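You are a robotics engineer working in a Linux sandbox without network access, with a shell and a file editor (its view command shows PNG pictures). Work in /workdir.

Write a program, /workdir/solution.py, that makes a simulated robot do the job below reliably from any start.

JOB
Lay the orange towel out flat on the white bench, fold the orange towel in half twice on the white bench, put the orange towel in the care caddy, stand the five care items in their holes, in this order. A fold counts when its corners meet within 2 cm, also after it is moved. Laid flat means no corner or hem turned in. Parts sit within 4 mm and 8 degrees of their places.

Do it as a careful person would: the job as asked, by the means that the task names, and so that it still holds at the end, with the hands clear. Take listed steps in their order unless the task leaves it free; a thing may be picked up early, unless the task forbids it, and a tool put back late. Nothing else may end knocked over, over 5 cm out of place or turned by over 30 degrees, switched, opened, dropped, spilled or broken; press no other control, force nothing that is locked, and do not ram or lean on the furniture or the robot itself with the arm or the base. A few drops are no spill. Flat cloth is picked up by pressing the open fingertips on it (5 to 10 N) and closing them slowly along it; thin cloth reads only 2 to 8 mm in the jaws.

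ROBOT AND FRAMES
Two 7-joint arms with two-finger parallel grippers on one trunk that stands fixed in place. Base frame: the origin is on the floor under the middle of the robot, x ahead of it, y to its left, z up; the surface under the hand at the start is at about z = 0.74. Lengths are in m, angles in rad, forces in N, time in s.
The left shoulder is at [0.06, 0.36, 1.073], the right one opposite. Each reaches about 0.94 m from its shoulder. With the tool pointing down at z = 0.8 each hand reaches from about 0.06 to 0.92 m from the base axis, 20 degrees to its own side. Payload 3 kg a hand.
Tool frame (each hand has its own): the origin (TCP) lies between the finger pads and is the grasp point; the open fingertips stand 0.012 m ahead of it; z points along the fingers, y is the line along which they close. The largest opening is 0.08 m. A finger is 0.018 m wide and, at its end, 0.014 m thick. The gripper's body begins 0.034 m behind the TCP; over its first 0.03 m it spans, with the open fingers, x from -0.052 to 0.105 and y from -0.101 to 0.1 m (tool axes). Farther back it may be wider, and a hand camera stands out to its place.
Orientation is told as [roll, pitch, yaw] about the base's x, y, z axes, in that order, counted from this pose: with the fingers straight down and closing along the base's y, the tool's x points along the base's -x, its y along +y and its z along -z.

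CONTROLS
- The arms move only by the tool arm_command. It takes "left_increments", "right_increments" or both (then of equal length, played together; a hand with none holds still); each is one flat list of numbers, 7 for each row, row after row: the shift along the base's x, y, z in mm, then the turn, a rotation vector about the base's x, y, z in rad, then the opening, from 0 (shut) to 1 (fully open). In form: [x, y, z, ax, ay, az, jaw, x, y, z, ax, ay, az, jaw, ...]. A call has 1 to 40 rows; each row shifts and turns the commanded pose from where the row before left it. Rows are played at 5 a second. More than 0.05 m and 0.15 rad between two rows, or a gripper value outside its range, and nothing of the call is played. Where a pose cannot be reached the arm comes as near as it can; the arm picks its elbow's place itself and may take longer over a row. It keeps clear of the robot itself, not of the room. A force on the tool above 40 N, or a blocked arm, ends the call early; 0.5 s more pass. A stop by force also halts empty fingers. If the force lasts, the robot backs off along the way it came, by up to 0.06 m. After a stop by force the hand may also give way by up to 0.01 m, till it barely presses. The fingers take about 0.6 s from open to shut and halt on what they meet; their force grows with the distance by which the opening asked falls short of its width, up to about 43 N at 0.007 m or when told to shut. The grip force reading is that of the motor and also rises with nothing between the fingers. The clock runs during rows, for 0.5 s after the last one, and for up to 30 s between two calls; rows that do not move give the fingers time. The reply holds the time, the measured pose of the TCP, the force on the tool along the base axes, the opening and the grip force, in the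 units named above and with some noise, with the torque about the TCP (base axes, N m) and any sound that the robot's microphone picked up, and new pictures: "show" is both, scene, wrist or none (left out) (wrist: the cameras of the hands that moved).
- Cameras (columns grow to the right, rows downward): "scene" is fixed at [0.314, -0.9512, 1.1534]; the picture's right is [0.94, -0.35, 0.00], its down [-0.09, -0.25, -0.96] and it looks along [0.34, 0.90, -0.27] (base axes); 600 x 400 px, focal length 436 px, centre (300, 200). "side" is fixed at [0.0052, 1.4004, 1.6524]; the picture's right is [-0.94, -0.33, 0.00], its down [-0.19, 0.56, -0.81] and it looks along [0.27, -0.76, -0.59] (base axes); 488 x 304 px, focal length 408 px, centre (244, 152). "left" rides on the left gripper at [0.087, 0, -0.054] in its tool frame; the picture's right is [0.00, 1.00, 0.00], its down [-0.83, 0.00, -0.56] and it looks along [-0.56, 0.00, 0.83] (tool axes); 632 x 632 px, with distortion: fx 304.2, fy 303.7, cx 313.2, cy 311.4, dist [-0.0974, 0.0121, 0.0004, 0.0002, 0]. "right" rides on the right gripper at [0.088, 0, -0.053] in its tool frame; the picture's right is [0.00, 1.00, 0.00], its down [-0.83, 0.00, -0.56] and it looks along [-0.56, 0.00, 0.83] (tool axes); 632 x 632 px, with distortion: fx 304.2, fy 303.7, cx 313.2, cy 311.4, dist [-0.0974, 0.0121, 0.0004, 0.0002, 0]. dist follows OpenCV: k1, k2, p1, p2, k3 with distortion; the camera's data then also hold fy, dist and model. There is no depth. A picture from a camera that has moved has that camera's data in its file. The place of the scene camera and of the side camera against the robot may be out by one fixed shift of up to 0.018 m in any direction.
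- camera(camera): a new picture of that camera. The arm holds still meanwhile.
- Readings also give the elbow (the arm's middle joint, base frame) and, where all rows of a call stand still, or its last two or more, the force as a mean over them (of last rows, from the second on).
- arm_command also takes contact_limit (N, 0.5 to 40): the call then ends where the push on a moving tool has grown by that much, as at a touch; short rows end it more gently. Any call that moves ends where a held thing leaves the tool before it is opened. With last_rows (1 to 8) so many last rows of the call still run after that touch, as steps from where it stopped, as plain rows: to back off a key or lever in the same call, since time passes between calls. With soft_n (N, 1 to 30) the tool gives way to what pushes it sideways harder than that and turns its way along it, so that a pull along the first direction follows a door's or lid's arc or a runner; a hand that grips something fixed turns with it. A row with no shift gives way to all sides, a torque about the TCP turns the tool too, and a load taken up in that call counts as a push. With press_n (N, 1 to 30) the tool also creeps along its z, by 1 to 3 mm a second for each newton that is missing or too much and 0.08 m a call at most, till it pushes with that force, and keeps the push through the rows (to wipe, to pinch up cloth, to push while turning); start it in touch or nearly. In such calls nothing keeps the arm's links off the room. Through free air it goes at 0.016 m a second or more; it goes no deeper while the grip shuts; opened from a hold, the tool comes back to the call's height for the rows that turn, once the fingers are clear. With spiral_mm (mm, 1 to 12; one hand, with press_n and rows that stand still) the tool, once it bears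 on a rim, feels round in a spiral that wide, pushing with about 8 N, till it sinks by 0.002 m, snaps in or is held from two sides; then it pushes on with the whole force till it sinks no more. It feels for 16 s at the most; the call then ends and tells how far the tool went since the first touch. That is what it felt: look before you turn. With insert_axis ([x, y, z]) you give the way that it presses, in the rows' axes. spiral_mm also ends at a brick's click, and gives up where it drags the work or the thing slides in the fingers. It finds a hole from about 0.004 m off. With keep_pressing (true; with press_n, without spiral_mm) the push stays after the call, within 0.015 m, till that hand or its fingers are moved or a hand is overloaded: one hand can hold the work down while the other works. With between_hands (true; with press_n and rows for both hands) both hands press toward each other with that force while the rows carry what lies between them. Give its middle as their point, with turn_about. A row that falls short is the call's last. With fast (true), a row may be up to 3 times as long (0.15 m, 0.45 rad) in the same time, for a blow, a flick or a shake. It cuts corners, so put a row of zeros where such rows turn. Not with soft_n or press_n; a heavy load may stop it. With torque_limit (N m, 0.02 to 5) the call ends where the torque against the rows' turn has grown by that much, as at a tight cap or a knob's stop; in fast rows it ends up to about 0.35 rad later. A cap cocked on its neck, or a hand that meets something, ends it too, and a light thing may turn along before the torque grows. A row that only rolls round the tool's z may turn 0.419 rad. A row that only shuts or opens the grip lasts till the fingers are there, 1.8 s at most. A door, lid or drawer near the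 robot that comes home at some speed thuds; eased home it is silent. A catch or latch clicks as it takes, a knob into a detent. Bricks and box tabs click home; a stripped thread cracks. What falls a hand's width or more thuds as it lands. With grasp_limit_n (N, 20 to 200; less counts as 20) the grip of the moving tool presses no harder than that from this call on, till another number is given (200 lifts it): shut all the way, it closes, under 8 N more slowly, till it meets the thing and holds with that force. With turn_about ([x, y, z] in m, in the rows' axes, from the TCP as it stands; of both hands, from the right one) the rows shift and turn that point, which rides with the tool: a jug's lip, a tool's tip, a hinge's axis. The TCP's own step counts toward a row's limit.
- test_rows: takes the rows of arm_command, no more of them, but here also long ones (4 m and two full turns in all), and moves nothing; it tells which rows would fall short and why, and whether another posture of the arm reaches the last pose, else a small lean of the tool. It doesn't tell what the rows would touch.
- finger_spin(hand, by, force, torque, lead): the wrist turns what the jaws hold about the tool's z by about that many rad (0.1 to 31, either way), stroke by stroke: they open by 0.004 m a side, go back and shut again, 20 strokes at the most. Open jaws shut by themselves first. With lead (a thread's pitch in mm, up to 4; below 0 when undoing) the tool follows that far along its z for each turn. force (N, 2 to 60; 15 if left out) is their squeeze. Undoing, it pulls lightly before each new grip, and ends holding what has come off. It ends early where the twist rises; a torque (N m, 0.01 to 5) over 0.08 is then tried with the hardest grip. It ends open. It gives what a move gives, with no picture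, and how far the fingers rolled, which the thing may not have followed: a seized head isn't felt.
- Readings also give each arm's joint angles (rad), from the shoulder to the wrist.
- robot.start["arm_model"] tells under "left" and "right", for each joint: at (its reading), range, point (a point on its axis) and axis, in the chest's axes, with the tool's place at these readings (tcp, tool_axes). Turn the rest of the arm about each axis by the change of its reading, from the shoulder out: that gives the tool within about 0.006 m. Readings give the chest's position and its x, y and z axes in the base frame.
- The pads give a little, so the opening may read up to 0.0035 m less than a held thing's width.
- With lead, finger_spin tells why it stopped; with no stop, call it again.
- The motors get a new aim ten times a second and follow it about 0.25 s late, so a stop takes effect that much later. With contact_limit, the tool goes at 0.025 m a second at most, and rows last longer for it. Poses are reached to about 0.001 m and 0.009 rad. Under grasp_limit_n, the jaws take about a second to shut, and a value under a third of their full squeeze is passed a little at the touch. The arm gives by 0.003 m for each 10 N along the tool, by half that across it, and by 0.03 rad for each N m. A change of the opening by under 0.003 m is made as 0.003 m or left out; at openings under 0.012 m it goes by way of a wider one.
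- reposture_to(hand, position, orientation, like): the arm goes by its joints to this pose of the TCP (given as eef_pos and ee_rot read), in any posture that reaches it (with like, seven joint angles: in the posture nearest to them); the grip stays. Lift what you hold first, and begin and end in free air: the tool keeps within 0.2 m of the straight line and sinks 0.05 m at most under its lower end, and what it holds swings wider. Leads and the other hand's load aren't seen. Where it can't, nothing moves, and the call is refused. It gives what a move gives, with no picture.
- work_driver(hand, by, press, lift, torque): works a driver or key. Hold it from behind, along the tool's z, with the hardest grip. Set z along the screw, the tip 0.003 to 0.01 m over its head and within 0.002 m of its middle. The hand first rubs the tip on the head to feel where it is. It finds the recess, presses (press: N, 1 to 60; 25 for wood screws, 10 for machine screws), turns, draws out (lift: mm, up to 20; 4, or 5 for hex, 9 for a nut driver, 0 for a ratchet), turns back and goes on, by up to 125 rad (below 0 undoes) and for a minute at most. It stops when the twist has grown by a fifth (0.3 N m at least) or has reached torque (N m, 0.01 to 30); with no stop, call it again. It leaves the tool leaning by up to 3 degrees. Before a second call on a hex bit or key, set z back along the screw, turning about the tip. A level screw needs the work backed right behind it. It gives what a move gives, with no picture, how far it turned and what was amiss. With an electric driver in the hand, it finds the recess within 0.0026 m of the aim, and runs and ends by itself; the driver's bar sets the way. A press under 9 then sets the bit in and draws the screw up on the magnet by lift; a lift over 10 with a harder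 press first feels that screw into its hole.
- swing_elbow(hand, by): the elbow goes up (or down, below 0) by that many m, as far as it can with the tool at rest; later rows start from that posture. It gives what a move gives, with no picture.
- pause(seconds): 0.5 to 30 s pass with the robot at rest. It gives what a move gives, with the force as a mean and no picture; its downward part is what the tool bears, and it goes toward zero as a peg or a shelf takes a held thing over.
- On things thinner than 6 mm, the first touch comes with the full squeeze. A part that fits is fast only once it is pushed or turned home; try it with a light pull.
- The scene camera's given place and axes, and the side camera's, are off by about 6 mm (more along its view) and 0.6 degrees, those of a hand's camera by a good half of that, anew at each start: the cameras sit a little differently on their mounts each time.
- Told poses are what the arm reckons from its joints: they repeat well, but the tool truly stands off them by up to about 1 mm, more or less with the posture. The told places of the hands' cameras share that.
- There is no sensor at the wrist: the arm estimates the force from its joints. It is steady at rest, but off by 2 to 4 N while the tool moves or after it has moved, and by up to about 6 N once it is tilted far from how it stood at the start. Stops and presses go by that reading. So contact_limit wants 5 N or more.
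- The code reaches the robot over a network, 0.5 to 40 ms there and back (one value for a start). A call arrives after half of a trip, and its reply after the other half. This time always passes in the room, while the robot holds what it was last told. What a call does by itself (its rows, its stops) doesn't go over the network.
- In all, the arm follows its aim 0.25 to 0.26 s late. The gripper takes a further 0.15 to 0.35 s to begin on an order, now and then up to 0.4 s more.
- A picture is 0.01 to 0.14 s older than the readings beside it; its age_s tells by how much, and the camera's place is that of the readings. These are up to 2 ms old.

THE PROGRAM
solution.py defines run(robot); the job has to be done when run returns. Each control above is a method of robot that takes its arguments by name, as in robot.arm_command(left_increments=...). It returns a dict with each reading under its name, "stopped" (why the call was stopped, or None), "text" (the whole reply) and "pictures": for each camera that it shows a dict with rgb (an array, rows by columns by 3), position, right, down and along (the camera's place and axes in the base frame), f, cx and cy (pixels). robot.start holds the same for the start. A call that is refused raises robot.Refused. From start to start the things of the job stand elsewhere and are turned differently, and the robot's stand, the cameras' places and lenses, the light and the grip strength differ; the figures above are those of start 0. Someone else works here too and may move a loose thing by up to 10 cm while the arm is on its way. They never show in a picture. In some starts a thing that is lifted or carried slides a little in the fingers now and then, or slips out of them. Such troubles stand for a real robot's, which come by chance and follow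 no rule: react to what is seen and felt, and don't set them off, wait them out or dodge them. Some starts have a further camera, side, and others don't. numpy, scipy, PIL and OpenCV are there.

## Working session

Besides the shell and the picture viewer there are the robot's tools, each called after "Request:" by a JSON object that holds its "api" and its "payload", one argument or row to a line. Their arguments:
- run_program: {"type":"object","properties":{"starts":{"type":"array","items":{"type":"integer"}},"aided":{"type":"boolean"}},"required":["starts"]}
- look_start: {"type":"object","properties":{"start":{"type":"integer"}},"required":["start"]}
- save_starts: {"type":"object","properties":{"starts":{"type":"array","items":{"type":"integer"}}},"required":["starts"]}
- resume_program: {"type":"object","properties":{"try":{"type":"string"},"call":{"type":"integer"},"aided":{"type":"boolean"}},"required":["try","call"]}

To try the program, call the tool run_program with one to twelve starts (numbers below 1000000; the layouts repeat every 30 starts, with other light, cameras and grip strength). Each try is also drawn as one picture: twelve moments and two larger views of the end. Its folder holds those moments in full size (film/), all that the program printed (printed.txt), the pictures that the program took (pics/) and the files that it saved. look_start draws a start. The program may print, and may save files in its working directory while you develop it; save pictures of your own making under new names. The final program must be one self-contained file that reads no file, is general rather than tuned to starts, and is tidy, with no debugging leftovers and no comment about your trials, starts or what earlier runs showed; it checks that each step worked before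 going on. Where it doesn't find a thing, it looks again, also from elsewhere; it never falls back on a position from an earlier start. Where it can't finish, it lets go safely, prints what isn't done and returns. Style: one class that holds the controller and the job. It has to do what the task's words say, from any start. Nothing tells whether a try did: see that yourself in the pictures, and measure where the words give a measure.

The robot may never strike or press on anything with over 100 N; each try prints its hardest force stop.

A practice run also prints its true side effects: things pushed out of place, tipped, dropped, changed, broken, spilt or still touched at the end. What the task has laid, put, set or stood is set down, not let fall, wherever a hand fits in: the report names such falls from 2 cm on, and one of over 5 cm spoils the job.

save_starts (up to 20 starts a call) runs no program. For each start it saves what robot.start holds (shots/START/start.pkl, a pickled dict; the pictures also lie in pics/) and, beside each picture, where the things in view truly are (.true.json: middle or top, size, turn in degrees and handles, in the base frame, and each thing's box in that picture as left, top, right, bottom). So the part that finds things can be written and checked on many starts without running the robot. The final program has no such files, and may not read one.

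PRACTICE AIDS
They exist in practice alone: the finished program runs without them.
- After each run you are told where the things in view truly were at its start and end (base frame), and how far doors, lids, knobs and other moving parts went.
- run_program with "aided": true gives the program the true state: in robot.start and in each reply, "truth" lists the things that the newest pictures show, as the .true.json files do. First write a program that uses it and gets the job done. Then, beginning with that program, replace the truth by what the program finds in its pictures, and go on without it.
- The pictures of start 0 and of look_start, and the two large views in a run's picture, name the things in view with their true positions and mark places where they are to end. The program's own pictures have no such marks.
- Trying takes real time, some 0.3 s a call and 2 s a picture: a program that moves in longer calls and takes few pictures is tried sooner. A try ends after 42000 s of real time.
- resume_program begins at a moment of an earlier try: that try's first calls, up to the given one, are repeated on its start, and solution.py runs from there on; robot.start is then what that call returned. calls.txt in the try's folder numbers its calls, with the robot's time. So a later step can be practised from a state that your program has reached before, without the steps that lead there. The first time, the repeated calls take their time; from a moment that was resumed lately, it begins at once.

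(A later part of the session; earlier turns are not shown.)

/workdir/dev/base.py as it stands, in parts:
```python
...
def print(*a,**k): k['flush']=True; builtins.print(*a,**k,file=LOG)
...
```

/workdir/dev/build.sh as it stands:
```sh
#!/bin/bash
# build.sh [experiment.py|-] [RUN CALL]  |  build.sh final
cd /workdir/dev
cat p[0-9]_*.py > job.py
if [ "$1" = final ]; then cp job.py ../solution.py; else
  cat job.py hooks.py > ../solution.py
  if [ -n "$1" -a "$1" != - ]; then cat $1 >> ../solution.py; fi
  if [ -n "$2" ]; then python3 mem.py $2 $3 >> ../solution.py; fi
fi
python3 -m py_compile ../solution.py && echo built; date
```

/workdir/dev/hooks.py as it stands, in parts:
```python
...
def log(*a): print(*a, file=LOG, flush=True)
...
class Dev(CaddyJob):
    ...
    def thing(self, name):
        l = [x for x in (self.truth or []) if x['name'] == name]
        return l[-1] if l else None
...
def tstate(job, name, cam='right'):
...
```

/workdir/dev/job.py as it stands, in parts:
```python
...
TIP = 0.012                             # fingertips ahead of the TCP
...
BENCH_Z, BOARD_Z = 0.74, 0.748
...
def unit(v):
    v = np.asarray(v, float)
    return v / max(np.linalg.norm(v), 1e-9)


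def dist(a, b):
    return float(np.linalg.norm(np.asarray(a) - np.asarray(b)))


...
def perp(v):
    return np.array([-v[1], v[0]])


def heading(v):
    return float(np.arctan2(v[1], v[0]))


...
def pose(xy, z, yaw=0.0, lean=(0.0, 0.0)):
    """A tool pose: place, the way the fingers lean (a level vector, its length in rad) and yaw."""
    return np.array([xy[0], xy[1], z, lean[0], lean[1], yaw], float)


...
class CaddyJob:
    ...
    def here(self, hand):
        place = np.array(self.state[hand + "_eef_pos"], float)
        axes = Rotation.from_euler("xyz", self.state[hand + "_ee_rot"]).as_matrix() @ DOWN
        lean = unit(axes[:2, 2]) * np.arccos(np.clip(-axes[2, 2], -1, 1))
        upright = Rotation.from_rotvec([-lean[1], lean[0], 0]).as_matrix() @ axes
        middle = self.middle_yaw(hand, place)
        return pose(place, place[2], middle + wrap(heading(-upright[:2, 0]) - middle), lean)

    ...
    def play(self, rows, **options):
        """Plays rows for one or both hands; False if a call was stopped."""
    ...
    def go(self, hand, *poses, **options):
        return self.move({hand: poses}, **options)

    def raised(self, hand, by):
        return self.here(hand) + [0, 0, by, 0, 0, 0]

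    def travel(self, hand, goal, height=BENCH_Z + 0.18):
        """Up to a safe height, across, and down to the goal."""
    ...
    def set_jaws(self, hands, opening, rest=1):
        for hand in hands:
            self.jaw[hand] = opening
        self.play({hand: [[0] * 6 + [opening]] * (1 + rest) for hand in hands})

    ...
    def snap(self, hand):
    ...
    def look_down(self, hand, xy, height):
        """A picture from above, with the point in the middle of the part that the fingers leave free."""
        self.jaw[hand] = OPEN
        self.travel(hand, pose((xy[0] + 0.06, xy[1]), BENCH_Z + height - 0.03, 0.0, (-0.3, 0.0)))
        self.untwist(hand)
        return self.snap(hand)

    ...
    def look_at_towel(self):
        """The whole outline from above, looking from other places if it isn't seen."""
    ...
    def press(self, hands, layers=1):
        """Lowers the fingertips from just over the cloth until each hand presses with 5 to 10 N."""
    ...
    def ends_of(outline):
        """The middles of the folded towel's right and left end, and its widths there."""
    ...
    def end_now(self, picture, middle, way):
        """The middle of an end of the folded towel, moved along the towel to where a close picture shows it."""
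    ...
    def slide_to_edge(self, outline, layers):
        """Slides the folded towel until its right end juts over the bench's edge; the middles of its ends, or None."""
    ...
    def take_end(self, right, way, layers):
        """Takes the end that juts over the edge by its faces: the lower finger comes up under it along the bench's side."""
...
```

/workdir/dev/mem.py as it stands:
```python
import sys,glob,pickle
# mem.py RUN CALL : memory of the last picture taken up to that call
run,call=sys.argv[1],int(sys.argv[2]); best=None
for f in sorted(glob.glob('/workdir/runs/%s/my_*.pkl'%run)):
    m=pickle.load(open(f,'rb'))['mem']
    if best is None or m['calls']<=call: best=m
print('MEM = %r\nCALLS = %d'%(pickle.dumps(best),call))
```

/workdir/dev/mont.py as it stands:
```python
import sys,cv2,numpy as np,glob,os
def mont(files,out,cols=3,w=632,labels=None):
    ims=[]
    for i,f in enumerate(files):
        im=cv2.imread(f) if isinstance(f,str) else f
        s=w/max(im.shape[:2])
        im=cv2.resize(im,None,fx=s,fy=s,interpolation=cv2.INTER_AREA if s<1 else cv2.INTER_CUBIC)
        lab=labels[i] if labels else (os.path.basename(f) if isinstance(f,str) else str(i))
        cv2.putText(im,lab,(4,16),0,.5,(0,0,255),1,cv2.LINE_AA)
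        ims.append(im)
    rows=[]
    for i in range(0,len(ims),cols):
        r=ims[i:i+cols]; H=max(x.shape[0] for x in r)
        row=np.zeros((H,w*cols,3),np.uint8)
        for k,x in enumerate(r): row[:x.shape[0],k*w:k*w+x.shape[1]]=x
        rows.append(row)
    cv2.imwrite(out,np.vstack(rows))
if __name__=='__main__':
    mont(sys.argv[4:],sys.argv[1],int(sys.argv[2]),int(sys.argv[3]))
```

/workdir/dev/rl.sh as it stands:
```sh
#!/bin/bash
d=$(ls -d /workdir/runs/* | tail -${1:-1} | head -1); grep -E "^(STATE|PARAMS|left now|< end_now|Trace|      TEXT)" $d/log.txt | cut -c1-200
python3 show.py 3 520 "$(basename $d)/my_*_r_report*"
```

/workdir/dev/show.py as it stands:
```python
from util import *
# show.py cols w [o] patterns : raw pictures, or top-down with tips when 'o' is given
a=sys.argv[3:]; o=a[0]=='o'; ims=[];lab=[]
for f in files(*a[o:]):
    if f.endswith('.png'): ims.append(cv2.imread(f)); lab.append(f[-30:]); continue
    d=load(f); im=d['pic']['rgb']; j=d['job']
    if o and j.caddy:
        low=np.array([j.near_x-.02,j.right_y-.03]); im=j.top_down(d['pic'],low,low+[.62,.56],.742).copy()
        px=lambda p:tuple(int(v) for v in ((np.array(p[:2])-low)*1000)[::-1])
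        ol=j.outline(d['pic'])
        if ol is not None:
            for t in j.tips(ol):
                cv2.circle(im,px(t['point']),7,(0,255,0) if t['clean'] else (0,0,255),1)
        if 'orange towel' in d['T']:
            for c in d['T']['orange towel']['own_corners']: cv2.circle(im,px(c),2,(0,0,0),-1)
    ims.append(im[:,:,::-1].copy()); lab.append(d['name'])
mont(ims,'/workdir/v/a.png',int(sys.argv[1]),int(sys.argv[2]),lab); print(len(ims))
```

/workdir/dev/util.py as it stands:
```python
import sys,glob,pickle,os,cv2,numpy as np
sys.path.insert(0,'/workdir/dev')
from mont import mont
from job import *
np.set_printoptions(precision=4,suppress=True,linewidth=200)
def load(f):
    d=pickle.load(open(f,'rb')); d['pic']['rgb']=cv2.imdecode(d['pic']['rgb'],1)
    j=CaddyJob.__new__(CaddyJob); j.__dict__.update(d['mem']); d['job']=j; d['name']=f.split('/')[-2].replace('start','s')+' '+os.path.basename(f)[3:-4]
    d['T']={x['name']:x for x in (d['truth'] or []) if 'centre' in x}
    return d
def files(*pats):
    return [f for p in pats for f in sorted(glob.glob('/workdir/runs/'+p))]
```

Request:
{"api": "resume_program", "payload": {
  "try": "046_start440",
  "call": 152,
  "aided": true
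}}

```text
start 440: the program ran to its end; ended at 428 s after 55 calls; force stops 0; side effects: none; picture: runs/051_start440/film.png
truly, at the start (base frame, m): orange towel middle [0.641, -0.362, 0.764], its own corners [[0.681, -0.466, 0.746], [0.619, -0.394, 0.741], [0.705, -0.286, 0.763], [0.61, -0.406, 0.741]], 19% lying open; white bench top [0.74, 0.029, 0.74], turned 90.0 degrees; care caddy top [0.515, 0.004, 0.744], turned 90.0 degrees; green solution bottle middle [0.592, 0.199, 0.794], turned -90.0 degrees; mini whitener bottle middle [0.406, 0.199, 0.788], turned -90.0 degrees; round dauber brush middle [0.652, 0.199, 0.79], turned -90.0 degrees; suede eraser middle [0.528, 0.199, 0.779], turned -90.0 degrees; cedar block middle [0.466, 0.199, 0.775], turned -90.0 degrees; stock board middle [0.53, 0.199, 0.744], turned -90.0 degrees; care caddy middle [0.545, 0.004, 0.758], turned -90.0 degrees; folded grey shorts middle [0.536, 0.429, 0.764], turned -89.0 degrees; folded black shorts middle [0.528, 0.426, 0.748], turned -91.0 degrees
truly, at the end (base frame, m): orange towel middle [0.618, -0.494, 0.745], its own corners [[0.668, -0.39, 0.744], [0.687, -0.417, 0.743], [0.692, -0.397, 0.741], [0.674, -0.391, 0.744]], 26% lying open; white bench top [0.74, 0.029, 0.74], turned 90.0 degrees; care caddy top [0.515, 0.004, 0.744], turned 90.0 degrees; green solution bottle middle [0.592, 0.199, 0.794], turned -90.0 degrees; mini whitener bottle middle [0.406, 0.199, 0.788], turned -90.0 degrees; round dauber brush middle [0.652, 0.199, 0.79], turned -90.0 degrees; suede eraser middle [0.528, 0.199, 0.779], turned -90.0 degrees; cedar block middle [0.466, 0.199, 0.775], turned -90.0 degrees; folded grey shorts middle [0.536, 0.429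, 0.764], turned -89.0 degrees; stock board middle [0.53, 0.199, 0.744], turned -90.0 degrees; folded black shorts middle [0.528, 0.426, 0.748], turned -91.0 degrees
fold2 worst 36 [[-6, -10, 2], [-9, -7, 3], [7, -35, 0]]
hanging worst 41 [[-7, 11, 9], [-20, 24, 7], [-4, 18, 37]]
laid worst 34 [[-18, 5, 3], [-24, 8, 3], [-5, -20, 2]]
relaid worst 33 [[-18, 6, 3], [-24, 7, 3], [-5, -20, 2]]
```

```bash
cd /workdir/dev; ./rl.sh | cut -d'|' -f1
```

```text
STATE fold1 L [ -7 -10   3]=13 R [-9  1 -2]=9 in [  12 -382    4]=382 out [  14 -393    9]=393 z [3 7 9 0] w 14.2 79.7 
PARAMS 0.024 0.04 0.003
< end_now [ 0.613 -0.523]
< end_now [ 0.6   -0.204]
STATE carried L [ -6 -11   3]=13 R [-5  7 29]=30 in [  2 -18  28]=33 out [  1 -36   2]=36 z [ 3 31  2  0] w 14.2 2.5 
STATE fold2 L [ -6 -10   2]=12 R [-16  28   3]=32 in [-3  3  1]=4 out [  7 -35   0]=36 z [2 3 0 0] w 14.2 39.4 
< end_now [ 0.607 -0.392]
STATE hanging L [-7 11  9]=16 R [-16   6 -30]=35 in [-13  13  -2]=18 out [-4 18 37]=41 z [ 77  75 105  68] w 14.2 3.4 
STATE laid L [-18   5   3]=19 R [-19  28   1]=34 in [-6  3  0]=7 out [ -5 -20   2]=21 z [3 3 2 0] w 14.2 3.4 
STATE relaid L [-18   6   3]=19 R [-19  27   1]=33 in [-6  1  0]=6 out [ -5 -20   2]=21 z [3 3 2 0] w 14.2 79.9 
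5
```

View /workdir/v/a.png

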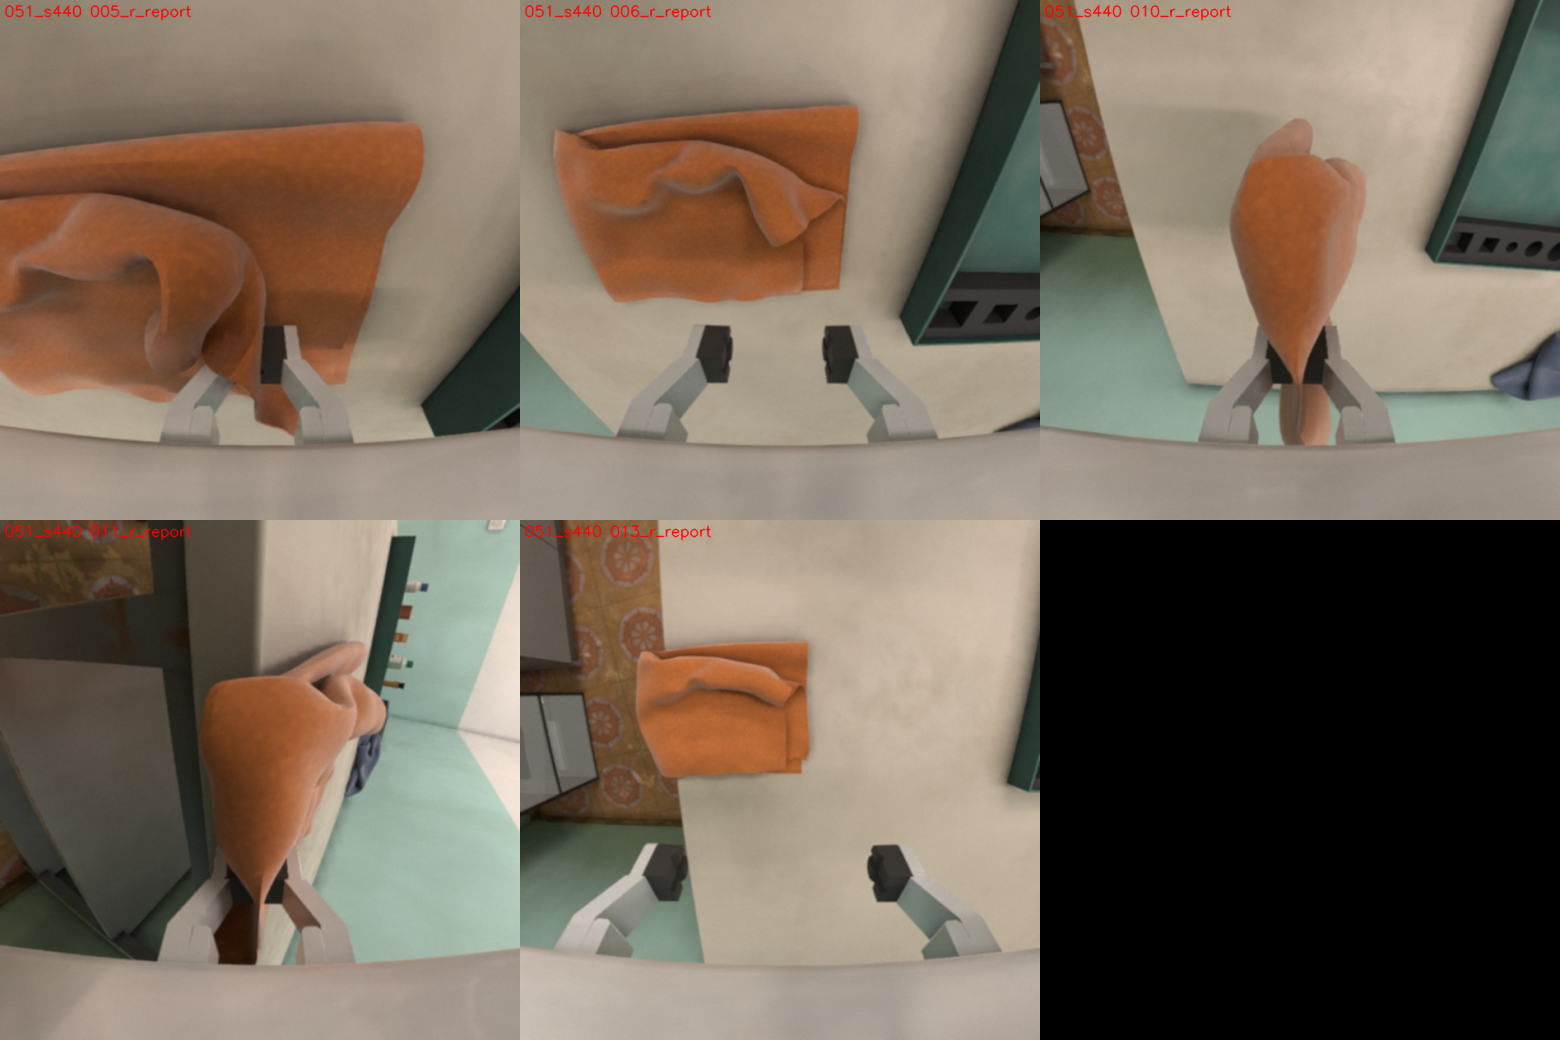

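```bash
cd /workdir/dev; cat > e25.py <<'EOF'
def report(self, name, show=False):
    self.snap('right'); tstate(self, name, None); T = np.array(self.thing('orange towel')['own_corners'])[self.T0]
    if show: print(name, 'worst %.0f' % (1000 * max(dist(a, b) for a, b in combinations(T, 2))), (1000 * (T - T[3])).round().astype(int).tolist()[:3])
    return T
def ridge(self, o, GAP=0.05):
    right, left, _ = self.ends_of(o); way = unit(left - right)
    right = self.end_now(self.look_down('right', right, 0.2), right, way)
    left = self.end_now(self.look_down('right', left, 0.2), left, way)
    mid, yaw = (left + right) / 2, heading(-perp(way))
    self.jaw['right'] = GAP
    self.travel('right', pose(mid, BENCH_Z + 0.07, yaw), BENCH_Z + 0.1)
    self.go('right', pose(mid, BENCH_Z + TIP + 0.014, yaw), step=0.02, rest=1)
    self.press(['right'], 2)
    self.play({'right': [[0] * 6 + [gap] for gap in np.linspace(GAP, 0.01, 6)[1:]]})
    self.set_jaws(['right'], 0.0); report(self, 'shut')
    def P(xy, z, lean=0.0): return pose(xy, BENCH_Z + z, yaw, lean * way)
    self.go('right', P(mid, 0.1), step=0.02, rest=1); report(self, 'half')
    edge = mid + (self.right_y - mid[1]) / way[1] * way - 0.018 * way
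    self.go('right', P(mid, 0.25), P(edge + 0.26 * way, 0.25), step=0.02, rest=3)
    report(self, 'hanging', True)
    self.go('right', P(edge + 0.26 * way, 0.205), step=0.02, rest=3)
    self.go('right', *[P(edge + s * way, z, lean) for s, z, lean in ((0.15, 0.18, 0.1), (0.07, 0.12, 0.4), (0.02, 0.06, 0.8), (0.005, 0.03, 1.1), (0, 0.008, 1.1))], step=0.015, rest=1)
    report(self, 'laid', True)
    self.set_jaws(['right'], 0.05)
    self.go('right', P(edge - 0.05 * way, 0.008, 1.1), P(edge - 0.05 * way, 0.15, 1.1), step=0.03)
    self.look_down('right', edge + 0.15 * way, 0.25); report(self, 'relaid', True)
def experiment(job):
    o = job.look_at_towel(); tstate(job, 'fold1', None)
    ridge(job, o)
EOF
./build.sh e25.py 046_start440 152
```

```text
built
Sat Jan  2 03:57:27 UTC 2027
```

Request:
{"api": "resume_program", "payload": {
  "try": "046_start440",
  "call": 152,
  "aided": true
}}

```text
start 440: the program ran to its end; ended at 365 s after 26 calls; force stops 0; side effects: none; picture: runs/052_start440/film.png
truly, at the start (base frame, m): orange towel middle [0.641, -0.362, 0.764], its own corners [[0.681, -0.466, 0.746], [0.619, -0.394, 0.741], [0.705, -0.286, 0.763], [0.61, -0.406, 0.741]], 19% lying open; white bench top [0.74, 0.029, 0.74], turned 90.0 degrees; care caddy top [0.515, 0.004, 0.744], turned 90.0 degrees; green solution bottle middle [0.592, 0.199, 0.794], turned -90.0 degrees; mini whitener bottle middle [0.406, 0.199, 0.788], turned -90.0 degrees; round dauber brush middle [0.652, 0.199, 0.79], turned -90.0 degrees; suede eraser middle [0.528, 0.199, 0.779], turned -90.0 degrees; cedar block middle [0.466, 0.199, 0.775], turned -90.0 degrees; stock board middle [0.53, 0.199, 0.744], turned -90.0 degrees; care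 caddy middle [0.545, 0.004, 0.758], turned -90.0 degrees; folded grey shorts middle [0.536, 0.429, 0.764], turned -89.0 degrees; folded black shorts middle [0.528, 0.426, 0.748], turned -91.0 degrees
truly, at the end (base frame, m): orange towel middle [0.593, -0.451, 0.755], its own corners [[0.654, -0.391, 0.741], [0.584, -0.398, 0.753], [0.552, -0.314, 0.741], [0.615, -0.379, 0.743]], 23% lying open; white bench top [0.74, 0.029, 0.74], turned 90.0 degrees; care caddy top [0.515, 0.004, 0.744], turned 90.0 degrees; green solution bottle middle [0.592, 0.199, 0.794], turned -90.0 degrees; mini whitener bottle middle [0.406, 0.199, 0.788], turned -90.0 degrees; round dauber brush middle [0.652, 0.199, 0.79], turned -90.0 degrees; suede eraser middle [0.528, 0.199, 0.779], turned -90.0 degrees; cedar block middle [0.466, 0.199, 0.775], turned -90.0 degrees; folded grey shorts middle [0.536, 0.429, 0.764], turned -89.0 degrees; stock board middle [0.53, 0.199, 0.744], turned -90.0 degrees; folded black shorts middle [0.528, 0.426, 0.748], turned -91.0 degrees
hanging worst 94 [[28, 1, 50], [69, -13, 53], [19, -74, 1]]
laid worst 129 [[64, -66, 4], [103, -77, 0], [33, -84, 12]]
relaid worst 128 [[63, -65, 2], [102, -77, 0], [32, -84, 12]]
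```

```bash
cd /workdir/dev; ./rl.sh | cut -d'|' -f1
```

```text
STATE fold1 L [ -7 -10   3]=13 R [-9  1 -2]=9 in [  12 -382    4]=382 out [  14 -393    9]=393 z [3 7 9 0] w 14.2 79.7 
< end_now [ 0.613 -0.523]
< end_now [ 0.597 -0.127]
STATE shut L [ -7 -16   3]=18 R [-9  2 -2]=9 in [  20 -338    4]=339 out [  22 -356    9]=357 z [3 7 9 0] w 14.2 2.2 
STATE half L [  0 -45   3]=45 R [  4  30 -10]=32 in [  24 -274    3]=275 out [  20 -349   16]=350 z [ 3  6 16  0] w 14.2 2.2 
STATE hanging L [28  1 50]=57 R [50 61 52]=94 in [ 41 -14   3]=43 out [ 19 -74   1]=76 z [50 53  1  0] w 14.2 2.2 
STATE laid L [ 64 -66   4]=92 R [ 70   7 -12]=71 in [ 39 -11  -4]=41 out [ 33 -84  12]=91 z [ 4  0 12  0] w 14.2 2.2 
STATE relaid L [ 63 -65   2]=91 R [ 70   7 -12]=71 in [ 39 -12  -2]=41 out [ 32 -84  12]=91 z [ 2  0 12  0] w 14.2 79.9 
5
```

View /workdir/v/a.png

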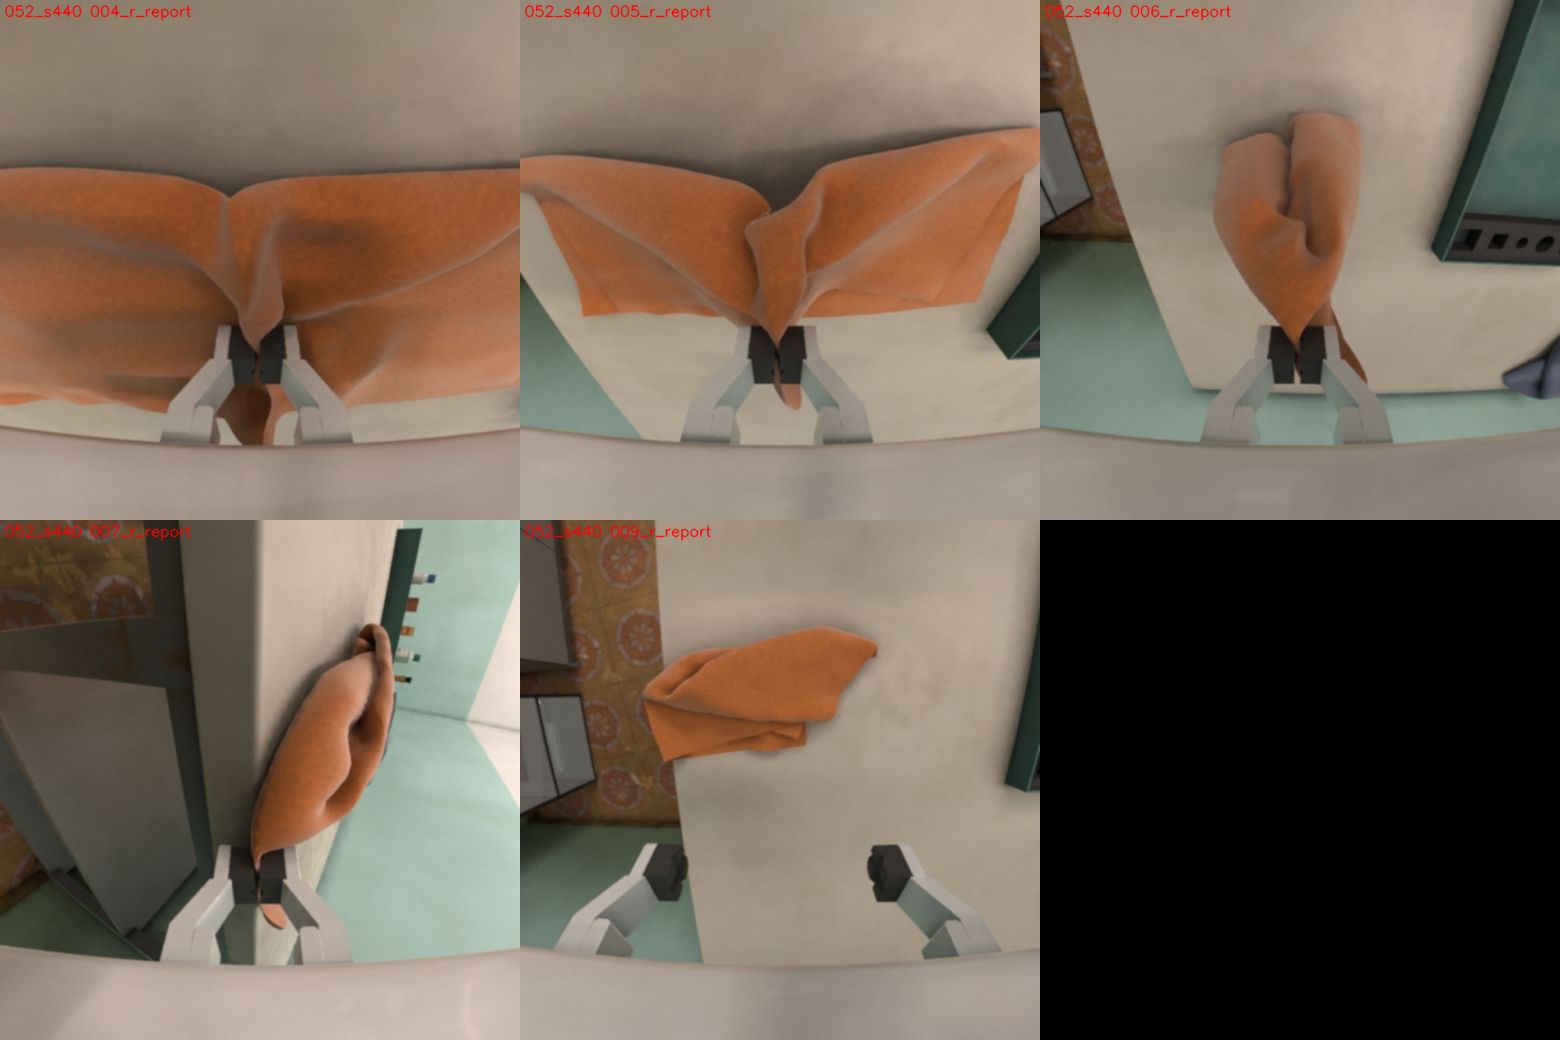

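```bash
cd /workdir/dev; python3 - <<'EOF'
from util import *
import glob
ims=[];lab=[]
for d in sorted(glob.glob('/workdir/runs/046_*')):
    fs=sorted(glob.glob(d+'/my_*_r_fold_across.pkl'))
    for f in fs[0::2]:
        x=load(f); ims.append(x['pic']['rgb'][120:560,60:500,::-1].copy()); lab.append(x['name'][4:13]+' w%.1f'%(1000*x['widths']['right']))
mont(ims,'/workdir/v/a.png',4,400,lab)
EOF
```

```text
(no output)
```

View /workdir/v/a.png

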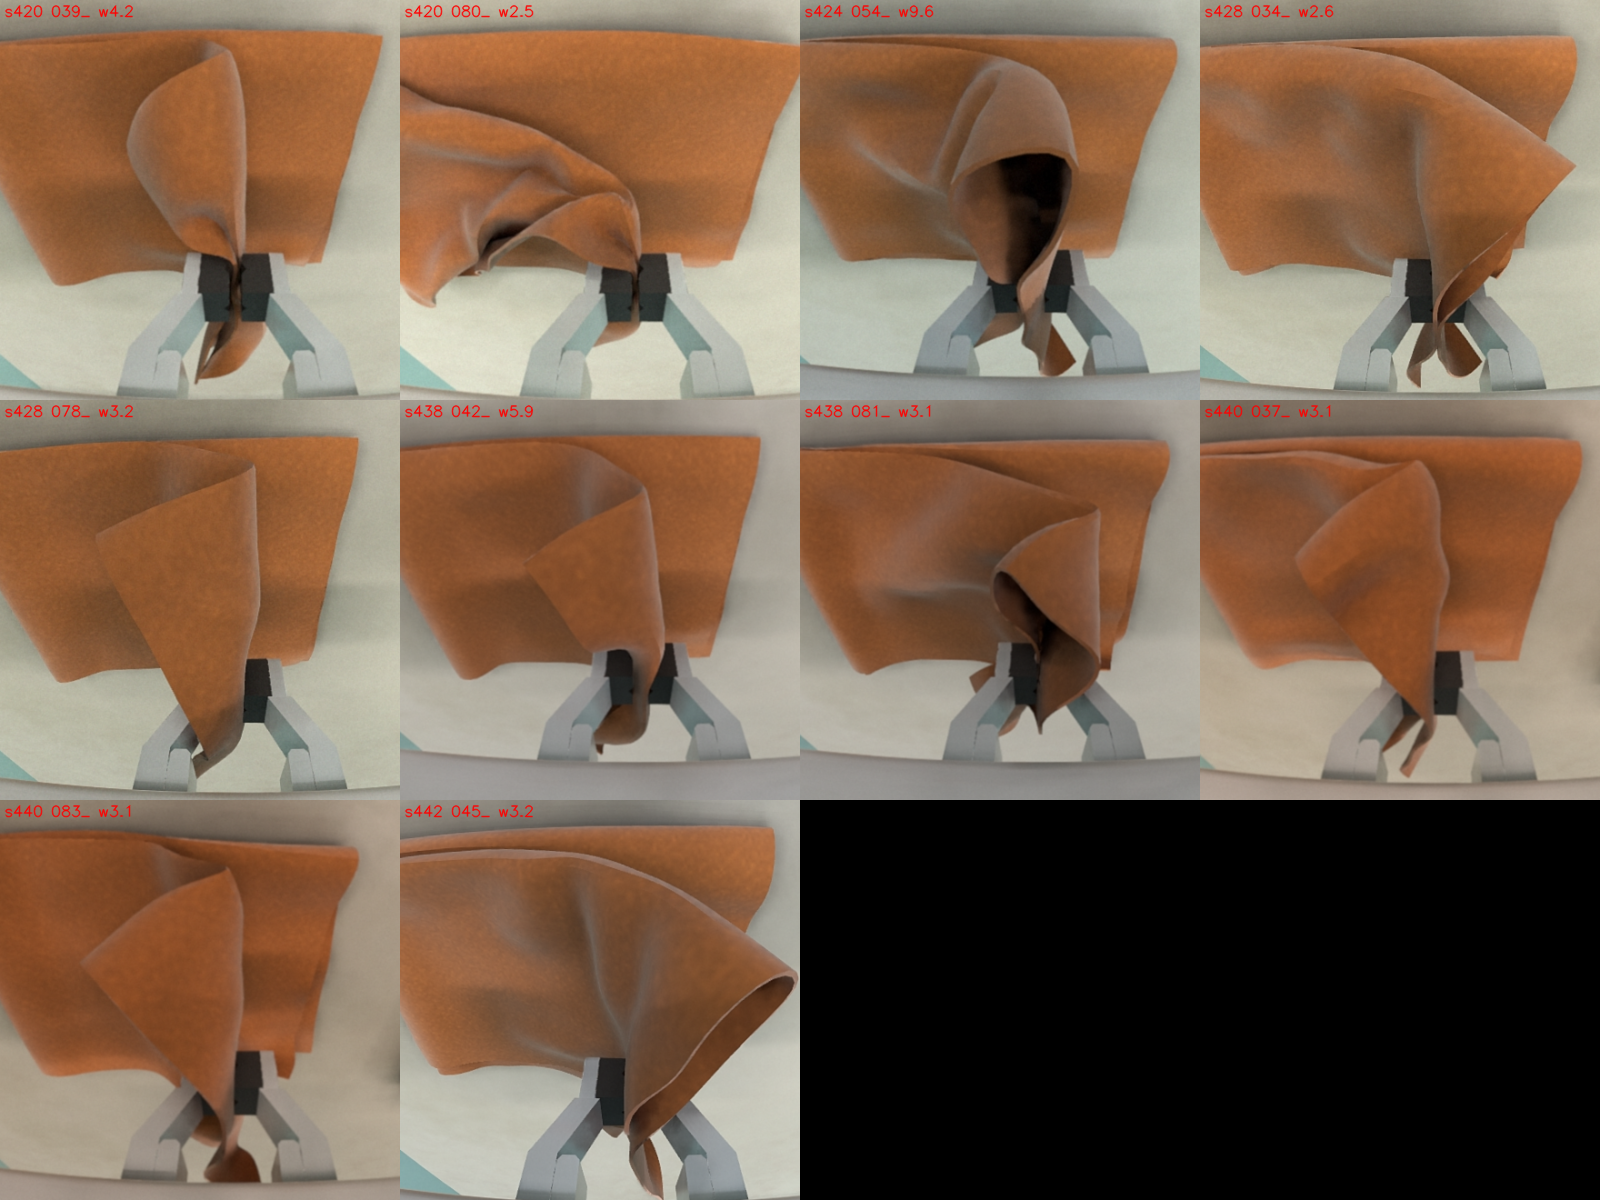

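```bash
cd /workdir/dev; cat > e23.py <<'EOF'
def report(self, name, show=False):
    self.snap('right'); tstate(self, name, None); T = np.array(self.thing('orange towel')['own_corners'])[self.T0]
    log('STATE   ears', (1000 * (T[1:3] - self.here('right')[:3])).round().astype(int).tolist())
    if show: print(name, 'worst %.0f' % (1000 * max(dist(a, b) for a, b in combinations(T, 2))), (1000 * (T - T[3])).round().astype(int).tolist()[:3])
    return T
OVERHANG = 0.044
def fold2(self, o, H=0.024, GAP=0.04, F=0.003, FLIP=0.9):
    log('PARAMS', H, GAP, F)
    ends = self.slide_to_edge(o, 2)
    if ends is None: return False
    (right, left), way = ends, unit(ends[1] - ends[0])
    if not self.take_end(right, way, 2): return False
    at = self.here('right'); bite = (at[:2] - right) @ way + TIP
    def P(xy, z, lean): return pose(xy, BENCH_Z + z, at[5], lean * way)
    self.go('right', P(at[:2] + 0.025 * way, 0.06, 0.6), P(at[:2] + 0.08 * way, 0.105, 0.2), P(at[:2] + 0.18 * way, 0.15, 0), step=0.02, rest=1)
    report(self, 'top')
    left = self.end_now(self.snap('right'), left, way)
    flap = bite + H - TIP - 0.005 + F
    self.go('right', P(left - 0.11 * way, 0.12, -FLIP), step=0.02, rest=2); report(self, 'flipped')
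    self.go('right', P(left - 0.075 * way, 0.075, -0.3), P(left - (flap + 0.01) * way, 0.045, -0.1), step=0.015, rest=1); report(self, 'low')
    self.go('right', P(left - flap * way, H, 0), step=0.015, rest=1)
    report(self, 'carried')
    self.set_jaws(['right'], GAP)
    self.go('right', self.raised('right', 0.09), step=0.02)
    report(self, 'fold2', True)
    return True
def experiment(job):
    o = job.look_at_towel(); tstate(job, 'fold1', None)
    fold2(job, o)
EOF
./build.sh e23.py 046_start440 152
```

```text
built
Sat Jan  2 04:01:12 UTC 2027
```

Request:
{"api": "resume_program", "payload": {
  "try": "046_start440",
  "call": 152,
  "aided": true
}}

```text
start 440: the program ran to its end; ended at 375 s after 31 calls; force stops 0; side effects: none; picture: runs/053_start440/film.png
truly, at the start (base frame, m): orange towel middle [0.641, -0.362, 0.764], its own corners [[0.681, -0.466, 0.746], [0.619, -0.394, 0.741], [0.705, -0.286, 0.763], [0.61, -0.406, 0.741]], 19% lying open; white bench top [0.74, 0.029, 0.74], turned 90.0 degrees; care caddy top [0.515, 0.004, 0.744], turned 90.0 degrees; green solution bottle middle [0.592, 0.199, 0.794], turned -90.0 degrees; mini whitener bottle middle [0.406, 0.199, 0.788], turned -90.0 degrees; round dauber brush middle [0.652, 0.199, 0.79], turned -90.0 degrees; suede eraser middle [0.528, 0.199, 0.779], turned -90.0 degrees; cedar block middle [0.466, 0.199, 0.775], turned -90.0 degrees; stock board middle [0.53, 0.199, 0.744], turned -90.0 degrees; care caddy middle [0.545, 0.004, 0.758], turned -90.0 degrees; folded grey shorts middle [0.536, 0.429, 0.764], turned -89.0 degrees; folded black shorts middle [0.528, 0.426, 0.748], turned -91.0 degrees
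truly, at the end (base frame, m): orange towel middle [0.605, -0.309, 0.747], its own corners [[0.665, -0.278, 0.753], [0.658, -0.308, 0.751], [0.676, -0.206, 0.741], [0.669, -0.216, 0.744]], 25% lying open; white bench top [0.74, 0.029, 0.74], turned 90.0 degrees; care caddy top [0.515, 0.004, 0.744], turned 90.0 degrees; green solution bottle middle [0.592, 0.199, 0.794], turned -90.0 degrees; mini whitener bottle middle [0.406, 0.199, 0.788], turned -90.0 degrees; round dauber brush middle [0.652, 0.199, 0.79], turned -90.0 degrees; suede eraser middle [0.528, 0.199, 0.779], turned -90.0 degrees; cedar block middle [0.466, 0.199, 0.775], turned -90.0 degrees; care caddy middle [0.545, 0.004, 0.758], turned -90.0 degrees; folded grey shorts middle [0.536, 0.429, 0.764], turned -89.0 degrees; stock board middle [0.53, 0.199, 0.744], turned -90.0 degrees; folded black shorts middle [0.528, 0.426, 0.748], turned -91.0 degrees
fold2 worst 104 [[-7, -10, 3], [-11, -72, 12], [-18, -102, 10]]
```

```bash
cd /workdir/dev; ./rl.sh | cut -d'|' -f1
```

```text
STATE fold1 L [ -7 -10   3]=13 R [-9  1 -2]=9 in [  12 -382    4]=382 out [  14 -393    9]=393 z [3 7 9 0] w 14.2 79.7 
PARAMS 0.024 0.04 0.003
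< end_now [ 0.613 -0.523]
STATE top L [ -7 -10   3]=13 R [ 6 13 26]=30 in [ -14 -214  140]=256 out [ -27 -237  117]=266 z [  3 143 117   0] w 14.2 4.0 
STATE   ears [[47, -38, -6], [41, -51, -32]]
< end_now [ 0.601 -0.212]
STATE flipped L [ -7 -10   3]=13 R [ 4 56  3]=56 in [ -7 -98  94]=136 out [ -18 -164   94]=190 z [ 3 97 94  0] w 14.2 3.8 
STATE   ears [[57, 7, -22], [53, -49, -25]]
STATE low L [ -6 -10   3]=12 R [13 26 31]=42 in [ -6 -73  36]=82 out [ -25 -109    8]=112 z [ 3 39  8  0] w 14.2 4.0 
STATE   ears [[61, -19, -5], [48, -45, -36]]
STATE carried L [ -7 -10   3]=13 R [ 8 27  4]=28 in [ -5 -65   9]=66 out [ -20 -102    8]=104 z [ 3 12  8  0] w 14.2 4.9 
STATE   ears [[60, -20, -12], [51, -47, -16]]
STATE fold2 L [ -7 -10   3]=13 R [ 7 30  2]=31 in [ -4 -62   9]=63 out [ -18 -102   10]=104 z [ 3 12 10  0] w 14.2 39.8 
STATE   ears [[62, -15, -101], [55, -45, -103]]
5
```

View /workdir/v/a.png

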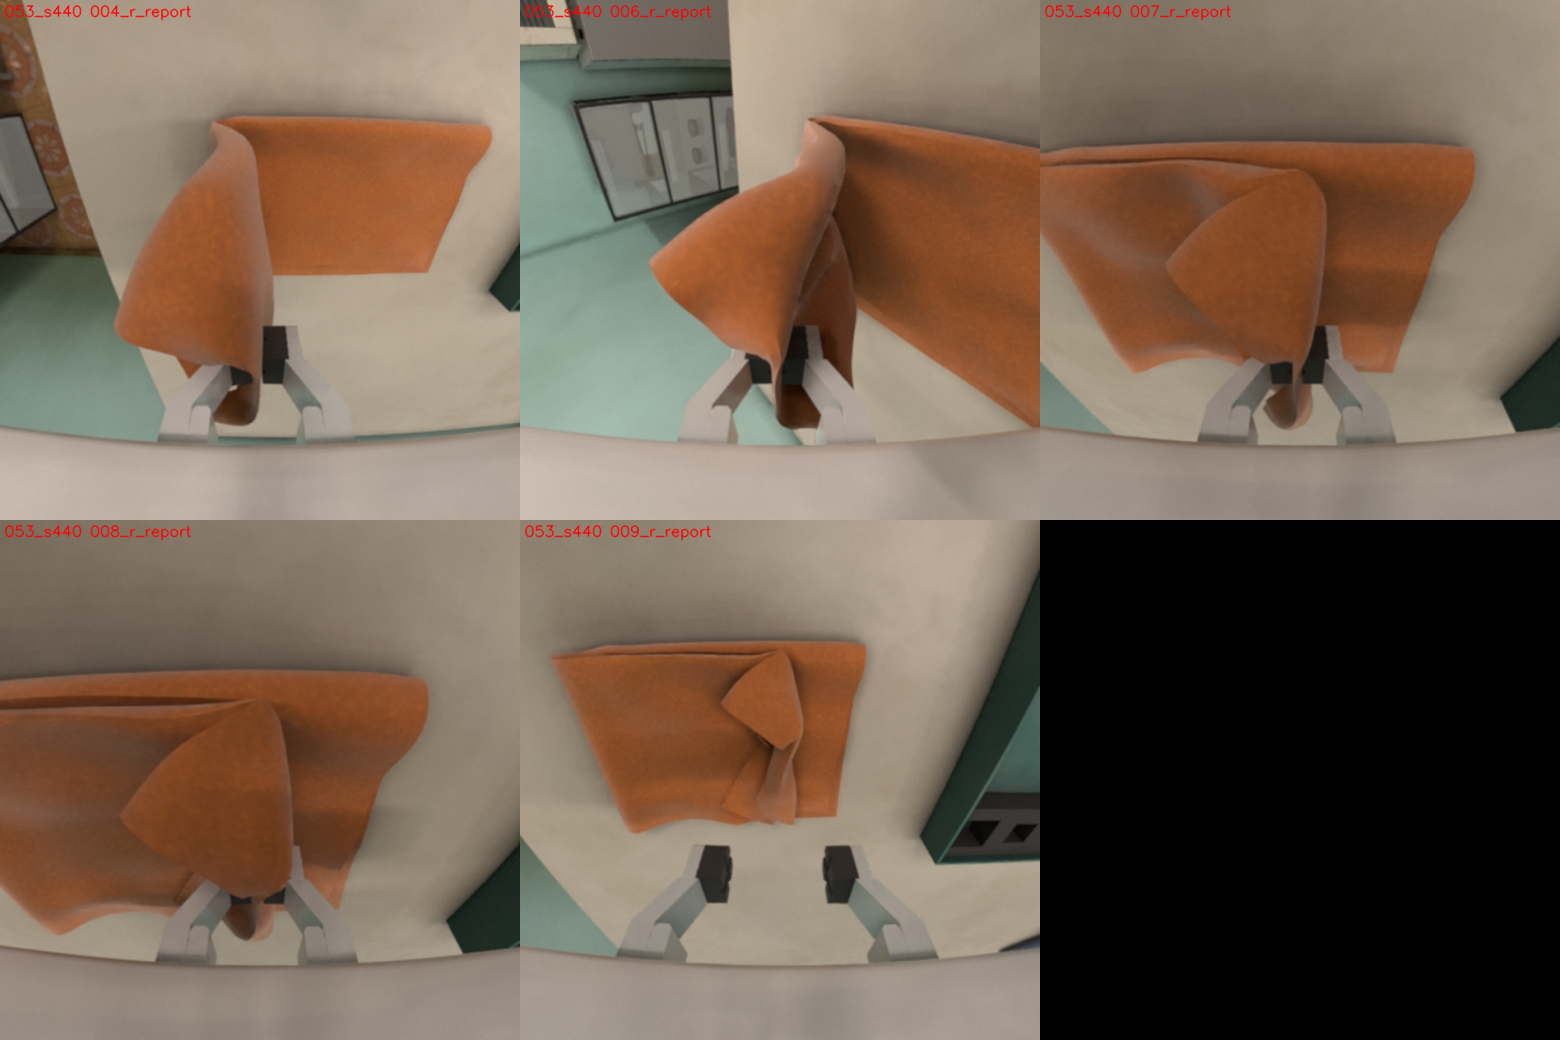

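```bash
cd /workdir/dev; python3 - <<'EOF'
s=open('e23.py').read()
s=s.replace("OVERHANG = 0.044","""OVERHANG = 0.021
def take_end(self, right, way, layers):
    edge, yaw, lean = right + (self.right_y - right[1]) / way[1] * way, heading(-perp(way)), 1.15 * way
    def at(out, z): return pose(edge - out * way, BENCH_Z + z, yaw, lean)
    self.jaw['right'] = 0.06
    self.travel('right', at(0.06, 0.1)); self.go('right', at(0.055, 0.0), step=0.03)
    self.go('right', at(-0.008, 0.0), step=0.008, contact_limit=6); report(self, 'in')
    touch = (edge - self.here('right')[:2]) @ way; log('STATE touch', touch)
    self.go('right', at(touch + 0.003, 0.0))
    shift = 1000 * (at(touch + 0.003 + 0.023 * np.cos(1.15), 0.008) - self.here('right'))[:3] / 6
    self.play({'right': [[*shift, 0, 0, 0, gap] for gap in np.linspace(0.06, 0.014, 7)[1:]]}); report(self, 'rise')
    self.set_jaws(['right'], 0.0)
    return True
Dev.take_end = take_end""")
open('e23.py','w').write(s)
EOF
./build.sh e23.py 046_start440 152
```

```text
built
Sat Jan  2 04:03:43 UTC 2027
```

Request:
{"api": "resume_program", "payload": {
  "try": "046_start440",
  "call": 152,
  "aided": true
}}

```text
start 440: the program ran to its end; ended at 369 s after 32 calls; force stops 6, the hardest at 66 N; side effects: orange towel is still touched; picture: runs/054_start440/film.png
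truly, at the start (base frame, m): orange towel middle [0.641, -0.362, 0.764], its own corners [[0.681, -0.466, 0.746], [0.619, -0.394, 0.741], [0.705, -0.286, 0.763], [0.61, -0.406, 0.741]], 19% lying open; white bench top [0.74, 0.029, 0.74], turned 90.0 degrees; care caddy top [0.515, 0.004, 0.744], turned 90.0 degrees; green solution bottle middle [0.592, 0.199, 0.794], turned -90.0 degrees; mini whitener bottle middle [0.406, 0.199, 0.788], turned -90.0 degrees; round dauber brush middle [0.652, 0.199, 0.79], turned -90.0 degrees; suede eraser middle [0.528, 0.199, 0.779], turned -90.0 degrees; cedar block middle [0.466, 0.199, 0.775], turned -90.0 degrees; stock board middle [0.53, 0.199, 0.744], turned -90.0 degrees; care caddy middle [0.545, 0.004, 0.758], turned -90.0 degrees; folded grey shorts middle [0.536, 0.429, 0.764], turned -89.0 degrees; folded black shorts middle [0.528, 0.426, 0.748], turned -91.0 degrees
truly, at the end (base frame, m): orange towel middle [0.608, -0.389, 0.742], its own corners [[0.679, -0.578, 0.731], [0.692, -0.579, 0.731], [0.677, -0.186, 0.741], [0.67, -0.196, 0.744]], 52% lying open; white bench top [0.74, 0.029, 0.74], turned 90.0 degrees; care caddy top [0.515, 0.004, 0.744], turned 90.0 degrees; green solution bottle middle [0.592, 0.199, 0.794], turned -90.0 degrees; mini whitener bottle middle [0.406, 0.199, 0.788], turned -90.0 degrees; round dauber brush middle [0.652, 0.199, 0.79], turned -90.0 degrees; suede eraser middle [0.528, 0.199, 0.779], turned -90.0 degrees; cedar block middle [0.466, 0.199, 0.775], turned -90.0 degrees; folded grey shorts middle [0.536, 0.429, 0.764], turned -89.0 degrees; stock board middle [0.53, 0.199, 0.744], turned -90.0 degrees; folded black shorts middle [0.528, 0.426, 0.748], turned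 -91.0 degrees
fold2 worst 393 [[-7, -10, 3], [2, -392, -10], [15, -393, -11]]
```

```bash
cd /workdir/dev; sed -i 's/show.py 3 520/show.py 4 400/' rl.sh; ./rl.sh | cut -d'|' -f1
```

```text
STATE fold1 L [ -7 -10   3]=13 R [-9  1 -2]=9 in [  12 -382    4]=382 out [  14 -393    9]=393 z [3 7 9 0] w 14.2 79.7 
PARAMS 0.024 0.04 0.003
< end_now [ 0.613 -0.523]
STATE in L [ -7 -11   3]=13 R [-10   1  -2]=10 in [  10 -385    3]=385 out [  13 -397    8]=397 z [3 6 8 0] w 14.2 59.9 
STATE   ears [[66, -26, 8], [76, -27, 10]]
STATE touch -0.008143431665057047
      TEXT ['stopped in row 4 (right hand): the force on the tool passed its limit at 46 N (the readings are from after the stop); the commanded pose is now the measured one']
STATE rise L [ -7 -10   3]=13 R [-9  0 -3]=9 in [  10 -386    2]=386 out [  12 -396    8]=396 z [3 5 8 0] w 14.2 38.3 
STATE   ears [[65, -19, 15], [74, -19, 18]]
      TEXT ['stopped in row 2 (right hand): the force on the tool passed its limit at 49 N (the readings are from after the stop); the commanded pose is now the measured one']
STATE top L [ -7 -10   3]=13 R [-11   0  -3]=11 in [   9 -384    2]=384 out [  13 -394    8]=394 z [3 5 8 0] w 14.2 37.1 
STATE   ears [[63, -19, 15], [74, -19, 18]]
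< end_now [ 0.6   -0.179]
      TEXT ['stopped in row 3 (right hand): the force on the tool passed its limit at 66 N (the readings are from after the stop); the commanded pose is now the measured one']
STATE flipped L [ -7 -10   3]=13 R [-13   1   1]=13 in [  10 -383   -4]=383 out [  16 -394   -2]=394 z [ 3 -1 -2  0] w 14.2 49.0 
STATE   ears [[65, -29, 7], [78, -30, 6]]
      TEXT ['stopped in row 3 (right hand): the force on the tool passed its limit at 47 N (the readings are from after the stop); the commanded pose is now the measured one']
STATE low L [ -7 -10   3]=13 R [-12   1   1]=12 in [  10 -384   -6]=384 out [  15 -395   -4]=395 z [ 3 -3 -4  0] w 14.2 53.6 
STATE   ears [[66, -31, 6], [78, -32, 5]]
      TEXT ['stopped in row 3 (right hand): the force on the tool passed its limit at 54 N (the readings are from after the stop); the commanded pose is now the measured one']
STATE carried L [ -7 -10   3]=13 R [-12   1   2]=12 in [  10 -383   -7]=383 out [  15 -394   -6]=394 z [ 3 -4 -6  0] w 14.2 57.1 
STATE   ears [[67, -38, 6], [79, -39, 4]]
      TEXT ['stopped in row 2 (right hand): the force on the tool passed its limit at 55 N (the readings are from after the stop); the commanded pose is now the measured one']
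STATE fold2 L [ -7 -10   3]=13 R [-13   1   1]=13 in [   9 -382  -13]=382 out [  15 -393  -11]=393 z [  3 -10 -11   0] w 14.2 53.1 
STATE   ears [[66, -39, 0], [78, -40, -1]]
7
```

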